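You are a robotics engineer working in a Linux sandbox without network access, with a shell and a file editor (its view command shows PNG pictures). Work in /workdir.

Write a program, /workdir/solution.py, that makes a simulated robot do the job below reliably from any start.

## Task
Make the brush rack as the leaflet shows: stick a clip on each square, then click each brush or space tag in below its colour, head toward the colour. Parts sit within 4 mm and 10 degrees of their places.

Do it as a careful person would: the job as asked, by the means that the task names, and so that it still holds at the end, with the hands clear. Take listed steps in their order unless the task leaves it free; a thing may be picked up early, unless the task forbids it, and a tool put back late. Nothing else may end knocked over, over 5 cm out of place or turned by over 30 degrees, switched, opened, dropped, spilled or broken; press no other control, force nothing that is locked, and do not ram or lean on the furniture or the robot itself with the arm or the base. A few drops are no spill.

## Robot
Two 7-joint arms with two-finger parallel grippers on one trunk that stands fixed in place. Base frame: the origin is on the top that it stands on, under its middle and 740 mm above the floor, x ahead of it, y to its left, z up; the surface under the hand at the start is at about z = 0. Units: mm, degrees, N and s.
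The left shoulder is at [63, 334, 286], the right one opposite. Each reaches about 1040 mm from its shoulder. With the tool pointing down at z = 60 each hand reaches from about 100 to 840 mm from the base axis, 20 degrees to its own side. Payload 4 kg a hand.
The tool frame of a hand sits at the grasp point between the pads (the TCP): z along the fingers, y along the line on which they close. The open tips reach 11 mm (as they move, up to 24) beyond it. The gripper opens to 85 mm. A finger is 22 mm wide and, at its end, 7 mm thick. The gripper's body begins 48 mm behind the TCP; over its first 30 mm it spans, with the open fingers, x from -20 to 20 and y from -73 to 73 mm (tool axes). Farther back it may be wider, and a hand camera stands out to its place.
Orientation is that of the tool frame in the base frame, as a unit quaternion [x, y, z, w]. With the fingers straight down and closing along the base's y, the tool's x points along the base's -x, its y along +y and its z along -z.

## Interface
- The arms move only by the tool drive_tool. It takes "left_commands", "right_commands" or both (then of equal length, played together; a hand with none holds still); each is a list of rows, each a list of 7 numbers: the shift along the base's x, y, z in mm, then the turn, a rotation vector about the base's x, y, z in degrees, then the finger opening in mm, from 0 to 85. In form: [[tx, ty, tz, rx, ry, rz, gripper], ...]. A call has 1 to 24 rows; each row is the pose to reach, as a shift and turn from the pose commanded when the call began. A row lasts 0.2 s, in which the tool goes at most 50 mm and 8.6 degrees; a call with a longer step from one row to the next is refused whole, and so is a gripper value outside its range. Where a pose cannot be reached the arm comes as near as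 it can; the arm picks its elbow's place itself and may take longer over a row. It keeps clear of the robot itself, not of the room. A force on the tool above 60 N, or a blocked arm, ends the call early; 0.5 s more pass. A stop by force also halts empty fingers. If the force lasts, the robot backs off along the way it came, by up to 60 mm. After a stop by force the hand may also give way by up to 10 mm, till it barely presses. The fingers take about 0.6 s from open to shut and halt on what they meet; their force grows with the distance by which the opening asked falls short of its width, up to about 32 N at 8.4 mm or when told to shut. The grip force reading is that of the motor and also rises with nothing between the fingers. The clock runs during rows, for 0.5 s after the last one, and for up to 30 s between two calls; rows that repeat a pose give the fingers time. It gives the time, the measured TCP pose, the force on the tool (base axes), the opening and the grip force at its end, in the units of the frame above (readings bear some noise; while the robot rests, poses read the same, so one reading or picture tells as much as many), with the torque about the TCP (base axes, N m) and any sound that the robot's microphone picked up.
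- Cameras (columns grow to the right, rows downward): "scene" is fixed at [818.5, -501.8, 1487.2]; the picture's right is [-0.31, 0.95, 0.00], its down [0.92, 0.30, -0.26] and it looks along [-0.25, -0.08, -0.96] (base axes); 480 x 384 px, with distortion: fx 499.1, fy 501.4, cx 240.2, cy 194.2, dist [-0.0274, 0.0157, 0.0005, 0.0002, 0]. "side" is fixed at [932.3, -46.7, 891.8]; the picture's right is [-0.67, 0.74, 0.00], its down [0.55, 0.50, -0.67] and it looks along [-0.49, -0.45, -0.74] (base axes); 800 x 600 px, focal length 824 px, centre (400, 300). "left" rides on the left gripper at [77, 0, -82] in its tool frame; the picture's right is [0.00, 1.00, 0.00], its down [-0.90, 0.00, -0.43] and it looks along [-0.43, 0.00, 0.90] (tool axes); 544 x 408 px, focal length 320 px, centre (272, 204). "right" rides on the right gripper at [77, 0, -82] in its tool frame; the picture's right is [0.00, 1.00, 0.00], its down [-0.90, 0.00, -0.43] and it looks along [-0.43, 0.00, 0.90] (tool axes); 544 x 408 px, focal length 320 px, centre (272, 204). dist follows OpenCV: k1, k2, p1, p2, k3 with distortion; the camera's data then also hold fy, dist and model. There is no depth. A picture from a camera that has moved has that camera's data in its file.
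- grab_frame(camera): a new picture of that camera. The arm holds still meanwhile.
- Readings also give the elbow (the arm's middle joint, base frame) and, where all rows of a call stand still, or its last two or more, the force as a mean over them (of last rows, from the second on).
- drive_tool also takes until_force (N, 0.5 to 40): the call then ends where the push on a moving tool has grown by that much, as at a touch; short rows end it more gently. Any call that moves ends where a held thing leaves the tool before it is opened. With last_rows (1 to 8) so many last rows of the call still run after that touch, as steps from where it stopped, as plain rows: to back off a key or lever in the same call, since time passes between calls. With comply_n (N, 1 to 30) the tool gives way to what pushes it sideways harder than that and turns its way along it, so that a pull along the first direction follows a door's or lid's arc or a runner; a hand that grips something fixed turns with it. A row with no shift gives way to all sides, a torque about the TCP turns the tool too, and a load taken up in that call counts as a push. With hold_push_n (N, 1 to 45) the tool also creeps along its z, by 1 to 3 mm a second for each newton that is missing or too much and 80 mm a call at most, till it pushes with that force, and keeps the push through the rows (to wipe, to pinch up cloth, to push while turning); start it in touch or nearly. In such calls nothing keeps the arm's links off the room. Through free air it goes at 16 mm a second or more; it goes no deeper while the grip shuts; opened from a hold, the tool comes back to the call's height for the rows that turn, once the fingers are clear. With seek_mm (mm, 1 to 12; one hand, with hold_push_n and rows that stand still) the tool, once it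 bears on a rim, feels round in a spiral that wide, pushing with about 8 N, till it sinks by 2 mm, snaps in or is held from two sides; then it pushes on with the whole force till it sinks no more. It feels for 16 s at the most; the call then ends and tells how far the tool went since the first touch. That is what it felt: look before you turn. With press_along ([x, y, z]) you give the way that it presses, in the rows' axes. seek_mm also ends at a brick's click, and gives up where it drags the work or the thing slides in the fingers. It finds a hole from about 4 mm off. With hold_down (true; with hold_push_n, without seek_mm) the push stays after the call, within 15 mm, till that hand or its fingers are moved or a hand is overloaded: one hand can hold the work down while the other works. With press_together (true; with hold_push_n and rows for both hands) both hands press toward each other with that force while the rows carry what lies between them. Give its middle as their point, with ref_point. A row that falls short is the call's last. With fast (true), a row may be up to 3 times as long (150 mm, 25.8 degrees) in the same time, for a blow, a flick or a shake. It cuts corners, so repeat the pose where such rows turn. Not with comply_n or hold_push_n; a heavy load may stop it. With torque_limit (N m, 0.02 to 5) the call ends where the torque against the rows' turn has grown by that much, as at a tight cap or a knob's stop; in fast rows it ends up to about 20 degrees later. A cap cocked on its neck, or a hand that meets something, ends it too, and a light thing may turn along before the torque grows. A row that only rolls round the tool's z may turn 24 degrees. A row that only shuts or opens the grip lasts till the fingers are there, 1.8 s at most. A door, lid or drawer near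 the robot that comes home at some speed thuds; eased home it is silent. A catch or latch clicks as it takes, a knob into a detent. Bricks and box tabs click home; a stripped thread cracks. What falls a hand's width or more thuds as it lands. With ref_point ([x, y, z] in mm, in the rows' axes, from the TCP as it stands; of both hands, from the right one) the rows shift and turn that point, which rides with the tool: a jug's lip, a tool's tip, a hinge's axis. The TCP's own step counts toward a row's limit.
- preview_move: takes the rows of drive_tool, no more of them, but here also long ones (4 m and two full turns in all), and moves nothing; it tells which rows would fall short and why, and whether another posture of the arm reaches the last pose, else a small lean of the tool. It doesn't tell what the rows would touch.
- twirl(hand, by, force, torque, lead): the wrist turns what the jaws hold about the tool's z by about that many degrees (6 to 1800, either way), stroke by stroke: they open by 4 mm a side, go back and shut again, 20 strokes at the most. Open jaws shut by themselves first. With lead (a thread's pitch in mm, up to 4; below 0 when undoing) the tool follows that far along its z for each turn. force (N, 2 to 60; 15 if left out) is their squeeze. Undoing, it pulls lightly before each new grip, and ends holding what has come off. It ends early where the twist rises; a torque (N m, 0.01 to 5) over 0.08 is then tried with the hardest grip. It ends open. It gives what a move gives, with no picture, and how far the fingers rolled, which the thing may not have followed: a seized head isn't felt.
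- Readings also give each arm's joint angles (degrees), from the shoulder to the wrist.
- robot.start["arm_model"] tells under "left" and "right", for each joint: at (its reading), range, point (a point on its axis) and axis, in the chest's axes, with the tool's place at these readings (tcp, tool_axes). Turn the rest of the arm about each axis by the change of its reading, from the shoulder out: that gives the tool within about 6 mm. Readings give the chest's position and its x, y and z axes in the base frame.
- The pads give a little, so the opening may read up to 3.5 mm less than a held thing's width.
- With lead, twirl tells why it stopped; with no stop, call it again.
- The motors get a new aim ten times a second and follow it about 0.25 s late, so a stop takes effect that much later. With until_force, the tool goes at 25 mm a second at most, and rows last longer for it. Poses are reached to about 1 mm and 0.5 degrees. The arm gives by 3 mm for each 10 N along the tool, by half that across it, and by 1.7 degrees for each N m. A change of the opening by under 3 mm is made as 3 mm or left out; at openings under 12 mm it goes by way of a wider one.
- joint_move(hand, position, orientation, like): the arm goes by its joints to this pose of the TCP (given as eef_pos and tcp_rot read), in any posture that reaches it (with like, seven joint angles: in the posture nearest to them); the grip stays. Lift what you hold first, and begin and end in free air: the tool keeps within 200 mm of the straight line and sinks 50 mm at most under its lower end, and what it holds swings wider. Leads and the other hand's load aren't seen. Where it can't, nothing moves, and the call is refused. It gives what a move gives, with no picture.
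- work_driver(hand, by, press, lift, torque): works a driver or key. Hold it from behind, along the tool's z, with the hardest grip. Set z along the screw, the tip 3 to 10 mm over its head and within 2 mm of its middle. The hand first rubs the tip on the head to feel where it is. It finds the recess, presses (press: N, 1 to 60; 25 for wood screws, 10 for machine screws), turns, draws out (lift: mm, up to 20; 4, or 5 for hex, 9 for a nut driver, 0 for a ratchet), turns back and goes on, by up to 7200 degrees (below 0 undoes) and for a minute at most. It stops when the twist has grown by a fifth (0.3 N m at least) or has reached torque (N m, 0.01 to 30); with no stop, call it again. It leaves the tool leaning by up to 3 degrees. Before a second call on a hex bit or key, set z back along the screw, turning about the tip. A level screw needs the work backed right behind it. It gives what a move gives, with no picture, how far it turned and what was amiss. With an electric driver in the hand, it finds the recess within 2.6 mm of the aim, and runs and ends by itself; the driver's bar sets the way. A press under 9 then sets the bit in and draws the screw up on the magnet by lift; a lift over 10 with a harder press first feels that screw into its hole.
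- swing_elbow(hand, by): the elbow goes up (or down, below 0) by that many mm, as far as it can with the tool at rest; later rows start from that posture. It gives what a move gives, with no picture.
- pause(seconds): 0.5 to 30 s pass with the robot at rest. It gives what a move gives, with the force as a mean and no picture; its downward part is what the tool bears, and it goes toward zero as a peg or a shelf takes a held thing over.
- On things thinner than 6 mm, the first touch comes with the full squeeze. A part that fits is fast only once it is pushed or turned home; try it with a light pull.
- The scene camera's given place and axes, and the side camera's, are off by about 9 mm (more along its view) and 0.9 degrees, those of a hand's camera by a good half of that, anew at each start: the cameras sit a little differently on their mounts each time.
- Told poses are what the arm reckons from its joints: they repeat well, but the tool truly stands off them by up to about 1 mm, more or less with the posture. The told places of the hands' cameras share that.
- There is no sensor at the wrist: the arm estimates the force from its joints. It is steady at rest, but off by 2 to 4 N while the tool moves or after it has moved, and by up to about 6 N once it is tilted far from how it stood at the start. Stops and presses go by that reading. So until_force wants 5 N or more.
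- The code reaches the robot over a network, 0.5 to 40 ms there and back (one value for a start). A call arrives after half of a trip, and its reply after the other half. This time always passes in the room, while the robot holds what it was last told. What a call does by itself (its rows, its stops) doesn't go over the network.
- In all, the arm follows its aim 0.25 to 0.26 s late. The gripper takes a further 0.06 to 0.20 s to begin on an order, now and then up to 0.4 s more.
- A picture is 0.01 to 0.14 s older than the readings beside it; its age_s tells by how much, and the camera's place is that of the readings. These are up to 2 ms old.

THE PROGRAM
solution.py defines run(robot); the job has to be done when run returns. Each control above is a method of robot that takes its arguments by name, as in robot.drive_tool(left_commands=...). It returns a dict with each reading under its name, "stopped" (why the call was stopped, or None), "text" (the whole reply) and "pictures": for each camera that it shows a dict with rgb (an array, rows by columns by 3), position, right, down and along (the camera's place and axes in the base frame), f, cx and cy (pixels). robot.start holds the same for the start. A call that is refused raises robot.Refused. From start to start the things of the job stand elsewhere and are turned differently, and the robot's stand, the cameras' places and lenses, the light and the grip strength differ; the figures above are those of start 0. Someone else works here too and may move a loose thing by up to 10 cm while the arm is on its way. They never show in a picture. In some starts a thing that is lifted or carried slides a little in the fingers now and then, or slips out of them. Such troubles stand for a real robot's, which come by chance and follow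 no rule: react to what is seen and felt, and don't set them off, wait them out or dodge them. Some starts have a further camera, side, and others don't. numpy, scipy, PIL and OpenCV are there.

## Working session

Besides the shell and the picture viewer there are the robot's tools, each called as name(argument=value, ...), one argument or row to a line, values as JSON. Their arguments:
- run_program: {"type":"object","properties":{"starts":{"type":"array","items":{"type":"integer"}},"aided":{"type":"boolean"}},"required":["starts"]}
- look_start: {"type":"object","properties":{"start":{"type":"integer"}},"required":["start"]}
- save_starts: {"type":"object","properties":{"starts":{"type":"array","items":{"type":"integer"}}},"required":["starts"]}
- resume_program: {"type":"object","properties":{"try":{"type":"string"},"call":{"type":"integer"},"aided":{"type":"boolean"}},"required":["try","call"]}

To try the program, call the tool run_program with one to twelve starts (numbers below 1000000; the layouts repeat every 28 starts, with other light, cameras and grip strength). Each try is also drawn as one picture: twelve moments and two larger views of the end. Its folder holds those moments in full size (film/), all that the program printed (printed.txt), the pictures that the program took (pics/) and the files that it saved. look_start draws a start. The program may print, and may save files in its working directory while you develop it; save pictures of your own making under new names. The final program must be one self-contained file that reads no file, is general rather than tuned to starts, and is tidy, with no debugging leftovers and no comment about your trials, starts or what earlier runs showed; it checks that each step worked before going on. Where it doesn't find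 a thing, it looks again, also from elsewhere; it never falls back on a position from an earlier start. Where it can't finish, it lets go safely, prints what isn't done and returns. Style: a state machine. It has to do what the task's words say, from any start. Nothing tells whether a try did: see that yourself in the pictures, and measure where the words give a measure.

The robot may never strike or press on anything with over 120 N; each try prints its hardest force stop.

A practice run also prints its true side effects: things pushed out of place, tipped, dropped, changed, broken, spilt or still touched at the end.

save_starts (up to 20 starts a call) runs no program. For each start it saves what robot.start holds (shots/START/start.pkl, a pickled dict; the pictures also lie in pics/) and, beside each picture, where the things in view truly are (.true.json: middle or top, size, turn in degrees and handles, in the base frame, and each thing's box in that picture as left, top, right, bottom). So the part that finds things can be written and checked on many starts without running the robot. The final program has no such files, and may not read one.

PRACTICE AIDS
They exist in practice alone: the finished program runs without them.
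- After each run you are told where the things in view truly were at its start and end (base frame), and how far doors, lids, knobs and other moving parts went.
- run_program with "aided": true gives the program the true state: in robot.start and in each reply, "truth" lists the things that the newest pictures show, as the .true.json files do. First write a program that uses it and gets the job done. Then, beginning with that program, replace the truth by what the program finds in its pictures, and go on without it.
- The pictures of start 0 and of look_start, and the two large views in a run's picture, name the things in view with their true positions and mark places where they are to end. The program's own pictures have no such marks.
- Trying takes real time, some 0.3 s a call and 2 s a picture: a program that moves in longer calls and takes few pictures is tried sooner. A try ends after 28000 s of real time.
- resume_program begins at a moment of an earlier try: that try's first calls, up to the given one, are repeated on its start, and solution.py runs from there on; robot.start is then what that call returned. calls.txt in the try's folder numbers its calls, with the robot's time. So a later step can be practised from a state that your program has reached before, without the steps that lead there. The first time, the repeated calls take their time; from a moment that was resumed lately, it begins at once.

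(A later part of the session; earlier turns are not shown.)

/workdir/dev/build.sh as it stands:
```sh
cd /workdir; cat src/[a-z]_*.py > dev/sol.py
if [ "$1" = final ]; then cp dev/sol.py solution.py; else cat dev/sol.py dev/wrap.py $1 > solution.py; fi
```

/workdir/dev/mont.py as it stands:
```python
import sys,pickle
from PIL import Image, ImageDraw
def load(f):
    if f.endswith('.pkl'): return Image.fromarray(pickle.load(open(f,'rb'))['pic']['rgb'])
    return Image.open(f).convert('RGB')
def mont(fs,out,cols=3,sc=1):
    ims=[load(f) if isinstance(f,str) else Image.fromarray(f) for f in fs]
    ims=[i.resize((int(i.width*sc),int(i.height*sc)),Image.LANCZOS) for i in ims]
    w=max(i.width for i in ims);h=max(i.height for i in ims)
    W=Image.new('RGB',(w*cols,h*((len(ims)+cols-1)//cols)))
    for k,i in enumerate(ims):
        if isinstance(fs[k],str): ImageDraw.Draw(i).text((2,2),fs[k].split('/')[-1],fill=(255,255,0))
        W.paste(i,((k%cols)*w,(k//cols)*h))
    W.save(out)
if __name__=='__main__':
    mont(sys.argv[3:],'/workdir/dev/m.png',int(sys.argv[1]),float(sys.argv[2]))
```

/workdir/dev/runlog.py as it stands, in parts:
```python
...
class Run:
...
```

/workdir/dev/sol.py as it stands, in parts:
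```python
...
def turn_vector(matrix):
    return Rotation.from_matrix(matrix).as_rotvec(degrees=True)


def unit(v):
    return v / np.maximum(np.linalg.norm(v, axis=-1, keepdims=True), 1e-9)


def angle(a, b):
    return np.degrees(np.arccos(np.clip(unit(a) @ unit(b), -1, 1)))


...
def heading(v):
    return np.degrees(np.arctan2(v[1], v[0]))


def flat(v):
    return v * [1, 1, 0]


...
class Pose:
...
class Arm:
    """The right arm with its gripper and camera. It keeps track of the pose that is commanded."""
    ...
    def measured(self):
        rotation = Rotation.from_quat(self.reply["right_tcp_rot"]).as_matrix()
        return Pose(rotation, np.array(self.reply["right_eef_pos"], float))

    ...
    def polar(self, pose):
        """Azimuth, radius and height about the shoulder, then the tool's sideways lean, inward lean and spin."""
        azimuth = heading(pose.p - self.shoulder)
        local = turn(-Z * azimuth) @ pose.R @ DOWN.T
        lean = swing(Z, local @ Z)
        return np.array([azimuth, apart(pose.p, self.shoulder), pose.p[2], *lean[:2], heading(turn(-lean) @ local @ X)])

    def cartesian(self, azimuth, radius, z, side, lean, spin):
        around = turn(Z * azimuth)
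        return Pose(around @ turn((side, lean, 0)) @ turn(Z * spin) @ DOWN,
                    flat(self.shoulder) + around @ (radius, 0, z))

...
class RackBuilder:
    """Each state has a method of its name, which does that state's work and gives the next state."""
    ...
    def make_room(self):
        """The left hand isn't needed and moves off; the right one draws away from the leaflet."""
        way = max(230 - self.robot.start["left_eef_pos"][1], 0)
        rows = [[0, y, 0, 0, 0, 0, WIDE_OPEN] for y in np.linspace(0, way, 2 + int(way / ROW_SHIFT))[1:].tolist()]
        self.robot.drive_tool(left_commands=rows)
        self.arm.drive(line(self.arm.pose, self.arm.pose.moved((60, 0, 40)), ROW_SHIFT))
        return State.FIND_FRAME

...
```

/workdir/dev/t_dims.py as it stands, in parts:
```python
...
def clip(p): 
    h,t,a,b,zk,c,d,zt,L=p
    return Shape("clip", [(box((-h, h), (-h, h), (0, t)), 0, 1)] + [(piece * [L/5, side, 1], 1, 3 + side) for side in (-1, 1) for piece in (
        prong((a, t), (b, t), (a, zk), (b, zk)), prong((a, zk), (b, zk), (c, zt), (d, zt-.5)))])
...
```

```bash
cd /workdir/dev; cat > t2.py <<'E'
from runlog import *
for n,st in ((29,5),(29,21),(29,13)):
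    R=Run(n,st); C=list(R.calls.values()); print('==',st)
    for a,b,c in zip(C,C[1:],C[2:]):
        if b[10] and not c[10]:
            print(b[0],'rows',b[2],'w',b[5],'cmd',np.round(b[1],1),'err',np.round(np.array(b[3])-b[1],1),'F0',a[4],'F',b[4],(b[6] or '')[:40])
R=Run(29,13)
for t in list(R.calls.values())[-12][8]: print(t)
E
python t2.py; grep -h "stopped\|until\|touch" ../runs/029_start5/printed.txt | cut -c1-250 | head -8
```

```text
== 5
41 rows 14 w 9.9 cmd [ 309.5 -806.1   45.6] err [-0.2 -0.1  0.8] F0 [0.2, 0.3, -1.0] F [-1.8, 3.8, 4.2] 
68 rows 16 w 9.9 cmd [ 494.  -808.4   37.9] err [-0.1 -0.4  0. ] F0 [0.7, 1.9, -2.0] F [0.5, 1.3, 1.0] 
82 rows 14 w 9.9 cmd [ 309.7 -761.9   45.3] err [-0.1 -0.3  0.2] F0 [0.0, 0.8, 0.1] F [-1.2, 1.0, -0.8] 
109 rows 14 w 9.9 cmd [ 309.7 -717.5   45.3] err [-0.  -0.1  0.3] F0 [-0.5, 0.2, -1.5] F [-0.8, 0.7, 1.2] 
135 rows 16 w 9.9 cmd [ 284.7 -929.2   39.1] err [-0.8  0.5 -0.3] F0 [0.6, 1.9, -0.5] F [1.0, 1.3, 0.0] 
149 rows 14 w 9.9 cmd [ 309.9 -671.7   45.4] err [-0.5  0.1  0.2] F0 [-0.8, -0.5, 0.7] F [-0.1, 0.6, -1.1] 
175 rows 14 w 9.9 cmd [ 309.7 -627.1   45.1] err [0.7 0.  0.5] F0 [-1.1, -0.9, 0.0] F [-0.6, 0.2, 1.8] 
200 rows 16 w 9.9 cmd [ 487. -708.   38.] err [-0.4 -0.4  1.5] F0 [0.1, 2.1, 0.5] F [-0.5, 3.7, 2.7] 
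214 rows 14 w 9.9 cmd [ 309.6 -580.9   45.2] err [ 0.3 -0.9  0.3] F0 [0.3, 0.4, 0.2] F [-0.4, 0.3, 1.3] 
240 rows 14 w 9.9 cmd [ 309.6 -536.8   45. ] err [ 0.1 -0.4 -0.1] F0 [0.5, 1.0, -0.3] F [-0.4, 0.8, -0.8] 
266 rows 14 w 9.9 cmd [ 309.7 -492.2   45.6] err [-0.4 -0.2  0. ] F0 [-0.6, 0.4, -1.3] F [0.3, -0.6, -0.7] 
291 rows 16 w 19.2 cmd [ 415.9 -303.7   34.5] err [-0.   0.1 -0.4] F0 [-0.6, -1.8, -0.2] F [-0.4, -0.3, -0.8] 
305 rows 14 w 19.2 cmd [ 357.4 -805.4   43.9] err [0.8 0.6 0.4] F0 [-1.0, -0.1, -1.1] F [1.5, -1.3, -0.1] 
343 rows 14 w 19.2 cmd [ 357.4 -717.3   44.5] err [-0.5 -0.2 -0.3] F0 [-0.8, -0.1, 0.0] F [-0.7, 0.5, -0.3] 
377 rows 16 w 18.8 cmd [ 419.7 -386.    35.5] err [-0.3 -0.8  0.7] F0 [0.1, -1.3, -1.0] F [0.9, -2.2, 0.5] 
391 rows 14 w 19.2 cmd [ 356.9 -670.6   44.5] err [-0.1 -0.1  0.4] F0 [-0.2, 1.0, -0.5] F [1.7, 0.0, -1.3] 
427 rows 16 w 22.8 cmd [ 417.1 -287.7   36.9] err [-0.2 -0.  -0.1] F0 [0.2, 1.8, 0.4] F [-1.0, 0.9, 0.7] 
442 rows 14 w 19.2 cmd [ 356.4 -582.    44.5] err [ 0.4 -0.1 -0.6] F0 [-0.7, -0.2, 0.7] F [-0.4, 1.0, 0.4] 
477 rows 16 w 19.2 cmd [ 375.1 -355.3   35.3] err [ 0.1 -0.1 -0.1] F0 [0.5, 0.1, -0.1] F [-1.0, -0.4, -0.9] 
492 rows 14 w 19.2 cmd [ 357.1 -536.5   44.5] err [0.3 0.5 0.1] F0 [0.4, 0.3, -0.7] F [0.3, 0.1, 0.4] 
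537 rows 16 w 34.9 cmd [ 406.2 -352.7   40.5] err [ 0.  -0.9 -0. ] F0 [2.4, 0.6, -1.0] F [1.6, 0.6, -1.4] 
551 rows 14 w 19.2 cmd [ 357.4 -492.5   45. ] err [-0.  -0.  -0.2] F0 [-0.4, 1.2, 0.2] F [-0.9, -0.1, 0.4] 
585 rows 14 w 22.0 cmd [ 344.2 -763.8   44.5] err [ 0.1  0.3 -0.1] F0 [-0.7, 0.0, -0.1] F [-0.9, 0.4, 0.3] 
625 rows 14 w 22.0 cmd [ 343.8 -626.2   45. ] err [ 0.8 -0.1 -0.8] F0 [-0.1, 1.2, -0.1] F [0.3, 0.6, 0.2] 
== 21
41 rows 14 w 10.0 cmd [ 309.9 -808.6   44.8] err [-0.3 -0.3  0.8] F0 [-1.5, 0.0, 0.4] F [0.3, -1.4, 2.9] 
69 rows 14 w 10.0 cmd [ 309.5 -763.7   45.7] err [ 0.4 -0.1  0.4] F0 [0.1, 0.0, -1.1] F [-1.1, -1.8, -0.5] 
97 rows 14 w 10.0 cmd [ 308.9 -719.    45.2] err [ 0.4 -0.3  0.6] F0 [1.5, -2.1, -0.1] F [-0.5, 0.3, 2.3] 
124 rows 14 w 10.0 cmd [ 308.4 -673.1   44.5] err [-0.4 -0.2  0.6] F0 [-1.9, -1.3, 0.2] F [-0.8, -1.7, 3.0] 
150 rows 16 w 10.0 cmd [ 480.3 -405.5   36.4] err [0.1 0.2 0.8] F0 [-0.1, -1.7, -1.5] F [0.6, -0.6, 0.7] stopped in row 16 (right hand): the forc
164 rows 14 w 10.0 cmd [ 307.9 -628.9   45.4] err [-0.1 -0.8  0.5] F0 [0.8, 0.0, -0.5] F [-0.7, -0.1, -0.4] 
192 rows 14 w 10.0 cmd [ 307.4 -583.4   45.5] err [ 0.2 -0.6  0.3] F0 [-1.8, -0.9, 0.2] F [1.0, -1.0, 2.7] 
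219 rows 14 w 10.0 cmd [ 306.7 -538.8   45.5] err [0.3 0.4 0.5] F0 [1.4, -0.5, -0.9] F [-0.2, 1.1, 2.8] 
244 rows 16 w 10.0 cmd [ 492.8 -657.8   36.8] err [ 0.2  0.4 -0.6] F0 [-0.2, 0.4, -1.0] F [-0.7, -0.9, 2.0] 
257 rows 16 w 10.3 cmd [ 486.4 -659.9   38.4] err [-0.2  0.2  0.4] F0 [-0.2, 0.2, -0.3] F [-0.3, 0.0, -1.5] 
271 rows 14 w 10.0 cmd [ 306.7 -494.1   45.1] err [ 0.  -0.   0.7] F0 [0.0, 0.2, -0.2] F [-0.6, 1.5, -0.3] stopped in row 14 (right hand): the forc
297 rows 16 w 19.2 cmd [ 470.1 -399.7   35.3] err [-0.1 -0.2  0.1] F0 [-1.6, -0.5, -2.3] F [-0.8, -1.2, -0.8] 
311 rows 14 w 19.2 cmd [ 357.7 -809.3   44.3] err [ 0.2  0.6 -0.3] F0 [0.1, 0.1, 0.1] F [-2.7, -1.0, -1.3] 
348 rows 14 w 19.2 cmd [ 357.3 -718.9   45. ] err [ 0.5  0.4 -0.4] F0 [0.3, -1.3, -0.2] F [1.1, -0.5, -0.8] 
384 rows 14 w 19.2 cmd [ 355.6 -674.4   44. ] err [0.2 0.9 0.5] F0 [-0.5, 0.2, -0.2] F [-1.1, -0.2, 1.2] 
420 rows 12 w 19.2 cmd [ 476.  -398.3   74.2] err [ 0.2 -0.1 -0.2] F0 [-2.0, -2.0, -2.3] F [0.0, -2.2, -1.6] 
438 rows 14 w 19.2 cmd [ 355.4 -584.1   44.2] err [ 0.2  0.3 -0.3] F0 [1.2, 2.4, -0.7] F [0.6, -0.7, -1.7] 
474 rows 14 w 19.2 cmd [ 354.7 -538.8   44.7] err [ 0.3 -0.3 -0. ] F0 [1.5, -0.4, -2.0] F [-1.4, 1.0, 1.7] 
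512 rows 16 w 18.4 cmd [ 472.2 -407.5   36.2] err [0.3 0.3 0.2] F0 [-2.0, -2.4, -2.2] F [-1.3, -1.4, -2.4] 
526 rows 14 w 19.2 cmd [ 354.1 -495.8   44.6] err [ 0.1  0.6 -0. ] F0 [0.4, 0.7, -2.3] F [0.0, 1.4, 1.4] 
564 rows 14 w 22.1 cmd [ 343.6 -764.3   45.4] err [-0.4 -0.3  1.1] F0 [-1.5, 0.7, 0.4] F [1.0, -0.7, -1.5] 
615 rows 16 w 16.1 cmd [ 291.6 -911.3   39.5] err [0.  0.3 0.3] F0 [1.5, 2.1, -1.9] F [0.7, 2.5, 0.8] 
630 rows 14 w 22.1 cmd [ 341.9 -630.8   44.9] err [ 0.3 -1.2  0.5] F0 [1.8, -0.3, -1.6] F [0.7, 1.3, 1.1] 
== 13
41 rows 16 w 14.5 cmd [ 493.3 -760.8   38.6] err [ 0.6 -0.5 -0.1] F0 [0.7, -1.9, 3.0] F [0.6, -4.1, 6.3] 
55 rows 14 w 9.9 cmd [ 309.9 -807.    45.7] err [-0.2 -0.2  0.5] F0 [0.3, 0.4, 1.5] F [-1.6, -1.9, 4.0] 
83 rows 14 w 9.9 cmd [ 310.  -762.1   45.4] err [ 0.1 -1.   0.6] F0 [-1.3, -0.7, 2.3] F [-0.6, -0.6, 4.2] 
110 rows 16 w 14.5 cmd [ 490.9 -760.8   39.8] err [0.5 0.2 0.4] F0 [-1.1, -1.0, 1.2] F [-1.9, -0.6, 4.5] 
124 rows 14 w 9.9 cmd [ 310.1 -717.3   45.4] err [ 1.1 -0.9  0.3] F0 [-1.0, -1.9, 1.1] F [-2.6, -2.0, 5.2] 
151 rows 16 w 9.9 cmd [ 381.8 -402.9   38.3] err [ 0.1 -0.4 -0.2] F0 [0.0, -1.8, 1.3] F [-1.2, -1.9, 4.1] 
165 rows 14 w 9.9 cmd [ 310.1 -672.1   45.7] err [-0.3 -0.3  0.6] F0 [-0.3, 1.0, 2.1] F [0.3, -0.9, 4.1] 
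192 rows 14 w 9.9 cmd [ 310.  -627.9   45.5] err [ 0.6 -1.1  0.7] F0 [-1.6, -0.2, 0.3] F [1.4, -1.1, 4.0] 
219 rows 14 w 9.9 cmd [ 310.1 -581.8   45. ] err [-0.1 -0.3  0.8] F0 [3.1, -0.6, 1.1] F [1.7, 0.4, 2.7] 
246 rows 14 w 9.9 cmd [ 310.1 -537.9   45.3] err [-0.  -0.1  0.8] F0 [-1.9, -1.3, 2.4] F [-0.1, -0.7, 2.3] stopped in row 14 (right hand): the forc
273 rows 14 w 9.9 cmd [ 310.4 -492.8   45.3] err [ 0.5 -0.1  0.8] F0 [-1.5, -0.8, 0.6] F [0.6, 0.4, 2.7] stopped in row 14 (right hand): the forc
307 rows 12 w 10.6 cmd [ 474.7 -298.1   52.6] err [-0.1 -0.4 -0.1] F0 [-1.6, -1.0, 2.1] F [-1.7, -1.1, 3.3] 
320 rows 12 w 10.6 cmd [ 475.  -297.8   52.6] err [-0.5  0.1 -1.2] F0 [-1.2, 0.9, 0.3] F [-0.8, -1.1, 2.4] 
333 rows 12 w 10.6 cmd [ 474.6 -297.7   52.6] err [ 0.1 -0.2 -0.7] F0 [2.2, -0.8, 3.5] F [1.2, -0.2, 1.3] 
346 rows 16 w 34.6 cmd [ 345.9 -304.5   37.6] err [-0.1  0.  -0.3] F0 [0.4, 0.4, 0.8] F [-0.8, 0.3, 1.4] 
360 rows 14 w 19.1 cmd [ 357.4 -807.1   43.9] err [0.4 0.4 0.2] F0 [-1.3, 0.3, 1.9] F [-1.6, -1.8, 3.1] 
400 rows 14 w 19.1 cmd [ 358.2 -718.5   44.5] err [ 0.9  0.3 -0.4] F0 [-1.3, -3.0, 0.0] F [0.6, 0.0, 3.9] 
439 rows 14 w 19.1 cmd [ 358.2 -673.6   44.3] err [-0.4  0.6 -0.1] F0 [0.9, -0.3, 0.5] F [0.4, -1.6, 4.1] 
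476 rows 16 w 34.6 cmd [ 488.4 -674.1   45.5] err [-0.3  0.2 -0.1] F0 [0.3, -1.9, 2.3] F [-2.0, -1.3, 3.6] 
490 rows 14 w 19.1 cmd [ 357.9 -583.2   44.4] err [-0.1  0.1 -0.3] F0 [0.1, -1.4, 1.1] F [-0.8, -0.8, 1.8] 
524 rows 16 w 34.6 cmd [ 335.9 -291.6   44.6] err [ 0.3 -0.1 -0.3] F0 [1.3, -1.5, 1.6] F [-0.5, -1.4, 0.7] 
538 rows 14 w 19.1 cmd [ 357.6 -538.6   44.2] err [ 0.4  0.5 -0.2] F0 [-0.8, 0.0, 1.7] F [0.5, -1.2, 1.9] 
575 rows 14 w 19.1 cmd [ 358.1 -493.    44. ] err [-0.1  0.2 -0.5] F0 [1.9, -3.3, 2.1] F [-1.0, -2.4, 4.8] 
612 rows 14 w 22.1 cmd [ 344.  -764.2   44.6] err [ 0.5  0.5 -0.1] F0 [0.0, -1.7, -0.2] F [-2.0, -0.9, 3.1] 
650 rows 16 w 16.8 cmd [ 483.7 -408.3   35.6] err [0.1 0.  0.4] F0 [0.1, -2.9, 2.5] F [0.9, -0.7, 3.6] 
683 rows 16 w 16.8 cmd [ 451.3 -337.9   34. ] err [ 0.2 -0.   0.2] F0 [-0.2, -3.9, 2.0] F [-0.7, -3.6, 3.4] 
698 rows 14 w 22.1 cmd [ 344.5 -629.1   44.4] err [-0.   0.  -0.2] F0 [0.3, 0.7, 3.7] F [-1.0, -0.1, 4.4] 
736 rows 14 w 22.1 cmd [ 344.1 -629.1   45. ] err [-0.5  0.2  0. ] F0 [-0.9, -1.6, 2.3] F [1.7, -2.5, 4.1] 
775 rows 14 w 22.1 cmd [ 344.4 -629.5   44.5] err [ 0.7  0.5 -0.3] F0 [-1.0, -1.5, -0.3] F [-0.4, -1.6, 4.2] 
813 rows 14 w 22.1 cmd [ 344.1 -629.6   44.7] err [-0.2 -0.2  0.1] F0 [0.0, -1.8, 0.8] F [0.8, -0.3, 2.8] 
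851 rows 14 w 22.1 cmd [ 344.4 -629.8   44.6] err [-0.2  0.5  0.1] F0 [-1.6, -0.2, 1.2] F [0.1, -1.7, 5.0] 
889 rows 14 w 22.1 cmd [ 344.9 -630.    44.9] err [0.1 0.2 0.6] F0 [-0.8, -0.9, 1.1] F [-0.7, -1.5, 4.3] 
928 rows 14 w 22.1 cmd [ 344.7 -630.2   44.5] err [-0.5  0.4 -0.6] F0 [-1.4, -1.2, 1.6] F [-2.4, -2.4, 4.2] 
966 rows 14 w 22.1 cmd [ 345.3 -630.6   44.7] err [-0.1 -0.5 -0.3] F0 [-0.5, 0.1, 2.0] F [-2.3, -2.1, 4.6] 
1004 rows 14 w 22.1 cmd [ 345.6 -630.9   44.8] err [ 0.   0.1 -0.1] F0 [-1.0, -2.3, -0.3] F [-1.0, -1.2, 2.5] 
1043 rows 14 w 22.1 cmd [ 345.7 -631.    44.3] err [-0.7  0.3 -0.1] F0 [0.5, -1.9, -0.7] F [1.3, 0.2, 2.9] 
1081 rows 14 w 22.1 cmd [ 345.1 -631.2   45.1] err [-0.4 -0.2  0.3] F0 [0.7, -1.4, 1.3] F [-0.8, -0.9, 3.3] 
1119 rows 14 w 22.1 cmd [ 345.4 -631.4   44.3] err [-0.1  0.3 -0.2] F0 [-1.5, 0.3, 2.9] F [-1.4, -1.1, 2.0] 
{'name': 'beaded brush frame', 'centre': [334.0, -653.0, 15.0], 'size': [406.0, 238.0, 14.0], 'yaw': 90.0, 'tilt': 0, 'foot_top_z': [8.0, 22.0]}
{'name': 'adhesive brush clip', 'centre': [313.0, -721.0, 24.0], 'size': [22.0, 22.0, 14.0], 'yaw': -90.0, 'tilt': 0, 'foot_top_z': [17.0, 31.0]}
{'name': 'adhesive brush clip', 'centre': [312.0, -809.0, 24.0], 'size': [22.0, 22.0, 14.0], 'yaw': -89.0, 'tilt': 0, 'foot_top_z': [17.0, 31.0]}
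{'name': 'adhesive brush clip', 'centre': [312.0, -585.0, 24.0], 'size': [22.0, 22.0, 14.0], 'yaw': 90.0, 'tilt': 0, 'foot_top_z': [17.0, 31.0]}
{'name': 'adhesive brush clip', 'centre': [313.0, -495.0, 24.0], 'size': [22.0, 22.0, 14.0], 'yaw': -89.0, 'tilt': 0, 'foot_top_z': [17.0, 31.0]}
{'name': 'adhesive brush clip', 'centre': [312.0, -631.0, 24.0], 'size': [22.0, 22.0, 14.0], 'yaw': -91.0, 'tilt': 0, 'foot_top_z': [17.0, 31.0]}
{'name': 'adhesive brush clip', 'centre': [312.0, -675.0, 24.0], 'size': [22.0, 22.0, 14.0], 'yaw': -90.0, 'tilt': 0, 'foot_top_z': [17.0, 31.0]}
{'name': 'adhesive brush clip', 'centre': [312.0, -540.0, 24.0], 'size': [22.0, 22.0, 14.0], 'yaw': -90.0, 'tilt': 0, 'foot_top_z': [17.0, 31.0]}
{'name': 'adhesive brush clip', 'centre': [312.0, -766.0, 24.0], 'size': [22.0, 22.0, 14.0], 'yaw': -90.0, 'tilt': 0, 'foot_top_z': [17.0, 31.0]}
{'name': 'ink brush', 'centre': [330.0, -809.0, 29.0], 'size': [23.0, 149.0, 24.0], 'yaw': 91.0, 'tilt': 0, 'foot_top_z': [17.0, 41.0]}
{'name': 'space tag', 'centre': [326.0, -766.0, 23.0], 'size': [22.0, 86.0, 11.0], 'yaw': 91.0, 'tilt': 0, 'foot_top_z': [17.0, 28.0]}
{'name': 'ink brush', 'centre': [331.0, -721.0, 29.0], 'size': [23.0, 149.0, 24.0], 'yaw': 90.0, 'tilt': 0, 'foot_top_z': [17.0, 41.0]}
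{'name': 'ink brush', 'centre': [330.0, -675.0, 29.0], 'size': [23.0, 149.0, 24.0], 'yaw': 89.0, 'tilt': 0, 'foot_top_z': [17.0, 41.0]}
{'name': 'space tag', 'centre': [325.0, -631.0, 23.0], 'size': [22.0, 86.0, 11.0], 'yaw': 88.0, 'tilt': 0, 'foot_top_z': [17.0, 28.0]}
{'name': 'ink brush', 'centre': [330.0, -585.0, 29.0], 'size': [23.0, 149.0, 24.0], 'yaw': 90.0, 'tilt': 0, 'foot_top_z': [17.0, 41.0]}
{'name': 'ink brush', 'centre': [330.0, -540.0, 29.0], 'size': [23.0, 149.0, 24.0], 'yaw': 90.0, 'tilt': 0, 'foot_top_z': [17.0, 41.0]}
```

```bash
cd /workdir/dev; cat > t2.py <<'E'
from runlog import *
class Rb: start=pickle.load(open('/workdir/shots/0/start.pkl','rb'))
arm=Arm(Rb)
rows=[]
for n,st in ((29,5),(29,21),(29,13),(29,24),(28,0)):
    R=Run(n,st); C=list(R.calls.values())
    P=[arm.polar(Pose(Rotation.from_quat(c[9]).as_matrix(),np.array(c[3]))) for c in C]
    for a,b,pa,pb in zip(C,C[1:],P,P[1:]):
        rows.append((abs(b[7][2]-a[7][2]),st,b[0],np.round(a[7]),np.round(b[7]),np.round(pa),np.round(pb)))
d=np.array([r[0] for r in rows]); print(len(d),[(t,(d>t).sum()) for t in (5,10,20,30,50)])
np.set_printoptions(precision=0)
for r in sorted([r for r in rows if r[4][1]>58],key=lambda r:-r[0])[:14]: print(*r[1:])
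E
python t2.py; grep -h "leant" ../runs/029_start21/printed.txt ../runs/029_start5/printed.txt| cut -c1-330 | head -8
```

```text
3396 [(5, np.int64(824)), (10, np.int64(581)), (20, np.int64(386)), (30, np.int64(89)), (50, np.int64(20))]
5 536 [ -0.  70.  75. 140. -88. 117. 176.] [-92.  70. -63. 140. -80.  -3. 176.] [ -7. 375.  98.  39. -35.  45.] [ -4. 347.  93.  41. -36.  49.]
24 39 [-38.  79.  43.  28.  -6.  48. -63.] [-95.  65. -53.  89.  10.  22.  64.] [-58. 874.  90. -28. -35. -46.] [-49. 640.  88.  34. -30.  49.]
21 510 [-50.  74.   4.  26.  19.  52. -43.] [-60.  63. -60.  85.  25.  68.  91.] [-57. 866.  89. -16. -31. -28.] [-14. 455.  90.  28.  12. 104.]
24 415 [  61.   50.   54.  133.   24.   16. -109.] [-29.  63.  -6.  64. -12. 105. -19.] [-14. 355.  88. -40. -22. -53.] [-15. 393. 109.  28.  47. -31.]
24 43 [-95.  65. -53.  89.  10.  22.  64.] [-34.  60.   6.  50.  15.  74. -16.] [-49. 640.  86.  34. -30.  49.] [-46. 647.  90. -20.   1.  -2.]
24 34 [-70.  75.  -6.  21. -21.  62.  18.] [-30.  74.  44.  45.  -6.  40. -65.] [-60. 845. 110.  21. -26.   3.] [-55. 835.  86. -29. -34. -48.]
5 526 [-35.  42.  18. 138. -92.  63. 173.] [ -7.  59.  63. 140. -90. 102. 175.] [ -9. 385.  98.  38. -35.  43.] [ -8. 378.  97.  38. -35.  44.]
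24 283 [-13.  34. -38. 123.   2.  35.  15.] [-31.  61.   7.  47.  10.  75. -10.] [ 32. 322.  90.  20.   2.   5.] [-41. 657.  90. -15.   1.  -2.]
24 549 [ -3.  26. -15. 138.  80.  30.  52.] [-68.  71. -55.  78.   4.  78. 115.] [-11. 349.  90. -17. -19. 148.] [-17. 442. 111.  53.  16. 107.]
5 420 [-66.  74.  33.  23. -59.  72.  23.] [-27.  82.  72.  32. -35.  67. -64.] [-63. 821. 107.  21. -22.   2.] [-55. 790.  85. -34. -21. -59.]
24 685 [-93.  69.  -9.  30. -16.  68.  16.] [-63.  72.  29.  32.  -2.  62. -70.] [-82. 782. 109.  21. -17.   3.] [-79. 794.  88. -23. -19. -60.]
24 696 [-93.  70.  -7.  28. -18.  69.  16.] [-62.  72.  32.  32.  -4.  63. -72.] [-82. 782. 107.  21. -16.   3.] [-80. 791.  87. -24. -19. -62.]
24 426 [-43.  38. -17.  96. -11.  52.  22.] [-80.  62. -52.  99.  -2.  40. 100.] [-19. 459. 116.  20.   2.   4.] [-24. 482.  83.  44. -11.  76.]
13 568 [-70.  59.  15.  50. -32.  80.  24.] [-46.  60.  48.  65. -43.  72. -94.] [-67. 645. 113.  20.   1.   3.] [ -66.  618.   83.    0.    0. -119.]
     #599 ['the right upper arm leant on something, up to 61 N', 'hardest press of base, trunk or arm so far: 61 N', 'stops so far: 1', 'stopped in row 19 (right hand): the arm was blocked (upper arm on something outside); the commanded pose is now the measured one'] F [1.0, 1.2, -1.4] w 33.6 [332.5, -1087.3, 46.2]
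     #600 ['the right upper arm leant on something, up to 52 N', 'hardest press of base, trunk or arm so far: 61 N', 'stops so far: 1'] F [0.0, -0.5, -3.1] w 33.6 [331.4, -1088.0, 89.9]
     #601 ['the right upper arm leant on something, up to 19 N', 'hardest press of base, trunk or arm so far: 61 N', 'stops so far: 1'] F [-1.2, -0.9, 0.4] w 85.2 [327.9, -1073.9, 237.7]
     #611 ['the right upper arm leant on something, up to 44 N', 'hardest press of base, trunk or arm so far: 61 N', 'stops so far: 1'] F [-1.1, 0.8, -0.5] w 33.1 [335.1, -1083.3, 36.7]
     #612 ['the right upper arm leant on something, up to 53 N', 'hardest press of base, trunk or arm so far: 61 N', 'stops so far: 1'] F [-3.4, -0.2, 1.4] w 16.1 [336.0, -1084.5, 39.5]
     #613 ['the right upper arm leant on something, up to 50 N', 'hardest press of base, trunk or arm so far: 61 N', 'stops so far: 1'] F [-0.9, 0.3, -2.9] w 16.1 [336.9, -1081.3, 103.8]
     #614 ['the right upper arm leant on something, up to 6 N', 'hardest press of base, trunk or arm so far: 61 N', 'stops so far: 1'] F [1.5, 2.1, -1.9] w 16.1 [291.2, -910.2, 90.3]
     #537 ['the right upper arm leant on something, up to 23 N'] F [1.6, 0.6, -1.4] w 34.9 [406.2, -353.6, 40.5]
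```

```bash
cd /workdir/dev; cat > e_joint.py <<'E'
def posture(arm,pose):
    wrist = pose(-Z * arm.hand) - arm.shoulder
    far=np.linalg.norm(wrist); out=unit(flat(wrist))
    opened = np.arccos(np.clip((arm.upper_arm ** 2 + far ** 2 - arm.forearm ** 2) / (2 * arm.upper_arm * far),-1,1))
    raised = np.arcsin(wrist[2] / far) + opened
    elbow = arm.upper_arm * (out * np.cos(raised) + Z * np.sin(raised))
    fore=unit(wrist-elbow); z=pose.R@Z
    hinge=unit(np.cross(fore,z)); side=np.cross(Z,out)
    j5=-np.degrees(np.arctan2(np.cross(side,hinge)@fore,side@hinge))
    j7=np.degrees(np.arctan2(hinge@pose.R@X,-hinge@pose.R@Y))
    return np.array([heading(out),90-np.degrees(raised),0,angle(elbow,fore),j5,angle(fore,z),j7])
def run(robot):
    job=RackBuilder(robot); arm=job.arm; job.make_room()
    for pol in [(-50,450,200,0,0,0),(-50,450,120,-20,0,0),(-50,450,120,20,0,0),(-50,450,120,0,0,120),(-50,450,120,0,0,-120),(-50,452,120,0,0,-120),(10,400,120,0,0,0),(-55,800,120,20,-22,0),(-55,790,120,-34,-21,-59),(-14,455,120,28,12,104),(-7,375,130,39,-35,45),(-40,350,90,0,0,-40),(-40,350,70,0,0,-40)]:
        pose=arm.cartesian(*pol); q=posture(arm,pose); t=_time.time(); t0=arm.reply['time_s']
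        try: r=arm.reply=robot.joint_move(hand='right',position=pose.p.tolist(),orientation=Rotation.from_matrix(pose.R).as_quat().tolist(),like=q.tolist())
        except robot.Refused as e: print(pol,'REFUSED',e); continue
        ex=[x[:170] for x in r['text'].split('\n') if not x.startswith(('left_','right_','chest','time','right joints','left joints'))]
        print(pol,q.round(),np.round(r['right_joint angles']),arm.measured.p-pose.p,turn_vector(arm.measured.R@pose.R.T),'real %.1f sim %.1f'%(_time.time()-t,r['time_s']-t0),ex)
        r=arm.reply=robot.drive_tool(right_commands=[[0,0,-3,0,0,0,85]]); print('    then',arm.measured.p-pose.p)
E
sh build.sh dev/e_joint.py
```

```text
(no output)
```

run_program(
  starts=[0],
  aided=true,
)

```text
start 0: the program ran to its end; ended at 86 s after 28 calls; force stops 0; side effects: none; picture: runs/032_start0/film.png
truly, at the start (base frame, mm): beaded brush frame middle [332.0, -650.0, 15.0], turned 90.0 degrees; adhesive brush clip middle [491.0, -943.0, 15.0], turned 127.0 degrees; adhesive brush clip middle [413.0, -893.0, 15.0], turned -115.0 degrees; adhesive brush clip middle [527.0, -585.0, 15.0], turned 73.0 degrees; adhesive brush clip middle [540.0, -808.0, 15.0], turned 171.0 degrees; adhesive brush clip middle [544.0, -870.0, 15.0], turned 155.0 degrees; adhesive brush clip middle [498.0, -875.0, 15.0], turned -105.0 degrees; adhesive brush clip middle [500.0, -530.0, 15.0], turned 90.0 degrees; adhesive brush clip middle [417.0, -409.0, 15.0], turned -58.0 degrees; ink brush middle [434.0, -226.0, 18.0], turned 164.0 degrees; space tag middle [528.0, -396.0, 14.0], turned -94.0 degrees; ink brush middle [248.0, -1049.0, 20.0], turned 69.0 degrees; ink brush middle [419.0, -345.0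, 20.0], turned 94.0 degrees; space tag middle [447.0, -973.0, 14.0], turned 176.0 degrees; ink brush middle [410.0, -1084.0, 17.0], turned 104.0 degrees; ink brush middle [242.0, -230.0, 19.0], turned 96.0 degrees
truly, at the end (base frame, mm): beaded brush frame middle [332.0, -650.0, 15.0], turned 90.0 degrees; adhesive brush clip middle [491.0, -943.0, 15.0], turned 127.0 degrees; adhesive brush clip middle [413.0, -893.0, 15.0], turned -115.0 degrees; adhesive brush clip middle [527.0, -585.0, 15.0], turned 73.0 degrees; adhesive brush clip middle [540.0, -808.0, 15.0], turned 171.0 degrees; adhesive brush clip middle [544.0, -870.0, 15.0], turned 155.0 degrees; adhesive brush clip middle [498.0, -875.0, 15.0], turned -105.0 degrees; adhesive brush clip middle [500.0, -530.0, 15.0], turned 90.0 degrees; adhesive brush clip middle [417.0, -409.0, 15.0], turned -58.0 degrees; ink brush middle [434.0, -226.0, 18.0], turned 164.0 degrees; space tag middle [528.0, -396.0, 14.0], turned -94.0 degrees; ink brush middle [248.0, -1049.0, 20.0], turned 69.0 degrees; ink brush middle [419.0, -345.0, 20.0], turned 94.0 degrees; space tag middle [447.0, -973.0, 14.0], turned 176.0 degrees; ink brush middle [410.0, -1084.0, 17.0], turned 104.0 degrees; ink brush middle [242.0, -230.0, 19.0], turned 96.0 degrees
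(-50, 450, 200, 0, 0, 0) [-50.  25.   0.  95.   0.  60.  -0.] [-50.  25.  -0.  95.   0.  60.   0.] [ 0.3  0.  -0.4] [ 0.  -0.   0.1] real 4.5 sim 6.0 []
    then [ 0.1 -0.3 -2.7]
(-50, 450, 120, -20, 0, 0) [-37.  35.   0. 100.  25.  53. -30.] [-36.  35.   2. 100.  24.  52. -29.] [ 0.4  0.1 -0.8] [-0.1 -0.   0. ] real 1.7 sim 2.2 []
    then [ 0.   0.2 -2.6]
(-50, 450, 120, 20, 0, 0) [-63.  35.   0. 100. -25.  53.  30.] [-64.  35.  -1. 100. -24.  53.  30.] [-0.1  0.1  0.4] [ 0.2 -0.2  0.1] real 2.7 sim 3.6 []
    then [-0.2 -0.2 -3.2]
(-50, 450, 120, 0, 0, 120) [-50.  32.   0. 102.  -0.  47. 120.] [-52.  32.  -2. 101.   2.  47. 119.] [-0.1 -0.2 -0.3] [ 0.1 -0.1  0.2] real 4.0 sim 5.2 []
    then [ 0.  -0.3 -3. ]
(-50, 450, 120, 0, 0, -120) [ -50.   32.    0.  102.   -0.   47. -120.] [ -48.   31.    3.  102.   -2.   46. -118.] [-0.2 -0.4 -0.3] [-0.2 -0.1  0.2] real 9.5 sim 12.6 []
    then [-0.2 -0.3 -3.1]
(-50, 452, 120, 0, 0, -120) [ -50.   32.    0.  101.   -0.   47. -120.] [ -48.   32.    3.  101.   -2.   47. -118.] [ 0.4 -0.   0.5] [-0.2 -0.1  0.2] real 0.6 sim 0.7 []
    then [-0.1  0.8 -3.4]
(10, 400, 120, 0, 0, 0) [ 10.  27.   0. 111.   0.  42.  -0.] [ 10.  27.  -0. 111.   0.  42.  -1.] [-0.2 -0.4 -0.3] [-0.2 -0.  -0.2] real 5.0 sim 6.6 []
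    then [-0.2 -0.4 -3.4]
(-55, 800, 120, 20, -22, 0) [-64.  67.   0.  35. -26.  61.  18.] [-64.  67.  -2.  35. -24.  61.  18.] [-0.7 -0.4 -0.3] [-0.1  0.   0.2] real 3.2 sim 4.2 []
    then [-0.3 -0.2 -3.6]
(-55, 790, 120, -34, -21, -59) [-41.  71.   0.  31.  41.  70. -85.] [-40.  71.   3.  31.  38.  69. -84.] [-0.2  0.4 -0.3] [-0.1  0.1  0. ] real 4.4 sim 5.9 []
    then [-0.2  0.4 -3.6]
(-14, 455, 120, 28, 12, 104) [-30.  44.   0.  85. -24.  72. 132.] [-29.  44.   1.  85. -25.  73. 132.] [-0.3  0.2 -0.1] [-0.1  0.1 -0.1] real 8.7 sim 11.5 []
    then [-0.1 -0.1 -3.6]
(-7, 375, 130, 39, -35, 45) [-48.  35.   0. 138. -86.  53. 168.] [-47.  35.   2. 138. -86.  54. 169.] [ 0.1 -0.3 -0.4] [ 0.2 -0.1 -0.1] real 2.9 sim 3.8 []
    then [ 0.1 -0.2 -3.3]
(-40, 350, 90, 0, 0, -40) [-40.  26.   0. 122.   0.  32. -40.] [-41.  26.   0. 122.  -0.  32. -39.] [-0.  -0.6  0.2] [ 0.2 -0.1 -0.2] real 8.7 sim 11.2 []
    then [-0.2  0.2 -3.2]
(-40, 350, 70, 0, 0, -40) [-40.  28.   0. 123.   0.  28. -40.] [-40.  28.   0. 123.  -1.  28. -39.] [-0.2  0.2 -0.4] [ 0.2 -0.1 -0.2] real 0.7 sim 0.9 []
    then [-0.1 -0.  -2.7]
```

```bash
cd /workdir/dev; cat t3.py; echo ----; cat clipset.py; echo ---; cat t4.py | head -40; python - <<'E'
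import pickle,numpy as np
for s in range(28):
    d=pickle.load(open(f'/workdir/shots/{s}/start.pkl','rb')); print(s,np.round(d['right_joint angles']),np.round(d['right_eef_pos']),np.round(d['left_eef_pos']))
E
```

```text
from runlog import *
import data
C=data.calibrated()
D=pickle.load(open('clips1.pkl','rb'))+pickle.load(open('clips0.pkl','rb')); RR={}
def views(d):
    if d['run'][0]=='old': return [C[d['run'][1]]['V'][k] for k in d['ks']]
    R=RR.get(d['run']) or Run(*d['run']); RR[d['run']]=R; return [R.view(k) for k in d['ks']]
for d in D:
    F=[]
    for v in views(d):
        dr=Drawing(CLIP,Pose(d['R'],d['p']),v); L=dr.shades[dr.labels[::2,::2]].astype(np.uint8); k=np.ones((5,5),np.uint8)
        inner=(L>0)&(cv2.erode(L,k)==cv2.dilate(L,k)); S=dr.crop(v.structure)[inner]
        ch=dr.crop(v.chroma)[inner]; li=dr.crop(v.light)[inner]
        F.append((soften(np.sqrt(S[:,0]+S[:,2]),0.04).mean(),dr.crop(v.saturation)[inner].mean(),ch.std(0).sum(),np.exp(li.mean())-12,li.std()))
    d['F']=np.mean(F,0)
P=[d for d in D if d['true']]; N=[d for d in D if not d['true'] and d['score']>0.17]
np.set_printoptions(precision=3)
for G in P,N: print(len(G)); print(np.percentile([[d['score'],*d['F']] for d in G],(0,2,10,50,90,98,100),axis=0))
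N=sorted([d for d in N if d['F'][1]<0.11],key=lambda d:-d['score']); print(len(N)); ims=[]
for d in sorted(P,key=lambda d:d['score'])[:4]+sorted(P,key=lambda d:d['F'][3])[:2]+sorted(P,key=lambda d:-d['F'][1])[:2]+N[:16]+[d for d in N[16:] if d['F'][3]>85][:16]:
    v=views(d)[0]; p=Pose(d['R'],d['p'])
    im=draw(v,[(CLIP,p)],3,p.p,36); cv2.putText(im,'%s %.2f'%('T' if d['true'] else 'F',d['score']),(90,16),0,0.6,(0,255,0),2); cv2.putText(im,'%.2f %.2f %.3f %.0f %.2f'%tuple(d['F']),(0,205),0,0.5,(255,0,255),2); ims.append(im)
sheet(ims,8,1); pickle.dump(D,open('clipsF.pkl','wb'))
----
from runlog import *
from multiprocessing import Pool
import sys
def job(a):
    n,st=a; R=Run(n,st); rng=np.random.default_rng(0); out=[]; keys=list(R.pics)
    for m in re.finditer(r'#(\d+) t\d+ INSPECT \(\d, (\w+)\)',open(R.dir+'/printed.txt').read()):
        ks=[k for k in keys if k>int(m.group(1))][:2]; V=[R.view(k) for k in ks]
        T=[t for t in R.truth(ks[1]) if 'clip' in t['name']]; C=np.array([t['centre'] for t in T]+[[0,0,0]]); aim=V[0].ground(V[0].middle,14)
        if m.group(2)!='None' and rng.random()<0.6: continue
        cand=[(c+flat(rng.normal(0,2,3)),t) for c,t in zip(C,T) if apart(c,aim)<60]
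        neg=[p for p in aim+flat(rng.uniform(-70,70,(30,3))) if apart(C,p).min()>30]
        neg=sorted(neg,key=lambda p:-sample(cv2.GaussianBlur(np.sqrt(V[0].structure[...,0]+V[0].structure[...,2]).clip(0,.1),(0,0),12),V[0].project(p[None]))[0])[:2]
        for p,t in cand+[(p,None) for p in neg+([aim] if apart(C,aim).min()>30 and m.group(2)=='None' else [])]:
            if not all(v.shows(p+box((-16,16),(-16,16),(0,))).all() for v in V): continue
            f=fit_clip(V,p,9,(17,20,23,27,31) if within(R.frame,p,FRAME_HALF) else (0,2,4,6,8))
            out.append(dict(run=a,ks=ks,true=t,R=f.pose.R,p=f.pose.p,score=f.score))
    return out
if __name__=='__main__':
    runs=[(int(d.split('/')[-1][:3]),int(d.split('start')[-1])) for a in sys.argv[2:] for d in glob.glob('/workdir/runs/%s_*'%a)]
    pickle.dump(sum(Pool(2).map(job,runs,1),[]),open(sys.argv[1],'wb'))
---
from runlog import *
import data
from multiprocessing import Pool
C=data.calibrated()
def job(s):
    d=C[s]; out=[]; rng=np.random.default_rng(s)
    near=[(i,v) for i,v in enumerate(d['V']) if v.tag.startswith('near') and 'clip' in v.tag]
    groups={}
    for i,v in near: groups.setdefault(tuple(v.t['centre']),[]).append(i)
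    T=np.array([t['centre'] for t in d['T'] if 'clip' in t['name']])
    for c,ks in groups.items():
        V=[d['V'][k] for k in ks[:2]]; c=np.array(c)
        neg=[p for p in c+flat(rng.uniform(-80,80,(30,3))) if apart(T,p).min()>30]
        neg=sorted(neg,key=lambda p:-sample(cv2.GaussianBlur(np.sqrt(V[0].structure[...,0]+V[0].structure[...,2]).clip(0,.1)-V[0].saturation*.3,(0,0),12),V[0].project(p[None]))[0])[:3]
        for p,t in [(c,V[0].t)]+[(p,None) for p in neg]:
            if len(V)<2 or not all(v.shows(p+box((-16,16),(-16,16),(0,))).all() for v in V): continue
            f=fit_clip(V,p,9,(17,20,23,27,31) if within(d['frame'],p,FRAME_HALF) else (0,2,4,6,8))
            out.append(dict(run=('old',s),ks=ks[:2],true=t,R=f.pose.R,p=f.pose.p,score=f.score))
    return out
pickle.dump(sum(Pool(2).map(job,list(C),1),[]),open('clips0.pkl','wb'))
0 [-57.  26.  23.  85. -10.  71. -98.] [ 206. -781.  251.] [579. -32. 266.]
1 [  -3.   18.   36.   95.  -11.   70. -139.] [ 423. -534.  266.] [372. -57. 337.]
2 [ -43.    7.   33.  101.   -4.   74. -103.] [ 169. -663.  306.] [376. -20. 255.]
3 [ -59.   25.   20.   84.   -9.   73. -100.] [ 207. -782.  263.] [376. -15. 338.]
4 [ -14.   28.   28.   84.  -14.   72. -136.] [ 474. -584.  246.] [543.  -4. 282.]
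5 [  10.   22.   45.   95.  -16.   70. -141.] [ 453. -488.  257.] [372. -49. 337.]
6 [ -29.   23.   14.   84.   -6.   74. -136.] [ 424. -622.  274.] [543. -24. 325.]
7 [-73.  24.  25.  79. -10.  79. -82.] [  68. -805.  298.] [373. -51. 271.]
8 [ -24.   23.   19.   80.   -8.   78. -136.] [ 437. -612.  294.] [375. -28. 271.]
9 [  -1.   20.   37.   85.  -12.   78. -141.] [ 453. -530.  304.] [374. -44. 255.]
10 [ -56.    5.   18.   93.   -1.   82. -106.] [ 170. -662.  353.] [452. -85. 285.]
11 [  -1.   13.   37.   88.   -8.   82. -142.] [ 410. -524.  339.] [453. -76. 355.]
12 [-57.  24.  24.  80. -10.  77. -99.] [ 209. -782.  289.] [535. -95. 252.]
13 [ -50.    6.   24.   98.   -2.   76. -105.] [ 168. -663.  320.] [450. -90. 262.]
14 [ -48.    6.   27.   97.   -3.   78. -104.] [ 168. -663.  328.] [375. -31. 273.]
15 [  -9.   14.   30.   94.   -7.   74. -139.] [ 393. -544.  297.] [540. -58. 303.]
16 [ -58.    6.   16.   99.   -2.   75. -105.] [ 166. -662.  314.] [372. -60. 226.]
17 [ -22.   17.   20.   89.   -6.   75. -137.] [ 401. -582.  297.] [375. -38. 272.]
18 [ -43.    6.   32.   98.   -3.   76. -104.] [ 171. -662.  320.] [376.  -5. 277.]
19 [ -33.   22.   11.   82.   -4.   76. -135.] [ 412. -630.  291.] [454. -74. 356.]
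20 [ -54.    5.   20.   94.   -2.   82. -106.] [ 170. -662.  349.] [377.  -6. 260.]
21 [-56.  24.  24.  81. -10.  77. -99.] [ 208. -782.  285.] [372. -57. 327.]
22 [ -10.    2.   21.   96.   -1.   81. -149.] [ 350. -492.  349.] [542. -40. 306.]
23 [ -56.    6.   18.   97.   -2.   78. -106.] [ 168. -663.  327.] [370. -72. 336.]
24 [-50.  25.  36.  78. -15.  81. -95.] [ 208. -782.  305.] [542. -43. 307.]
25 [ -22.   23.   25.   80.  -10.   79. -133.] [ 430. -618.  304.] [544.  -6. 315.]
26 [ -11.   23.   30.   83.  -12.   77. -138.] [ 457. -566.  288.] [543.  -9. 306.]
27 [  -6.   19.   38.   79.  -12.   86. -137.] [ 434. -559.  350.] [374. -45. 341.]
```

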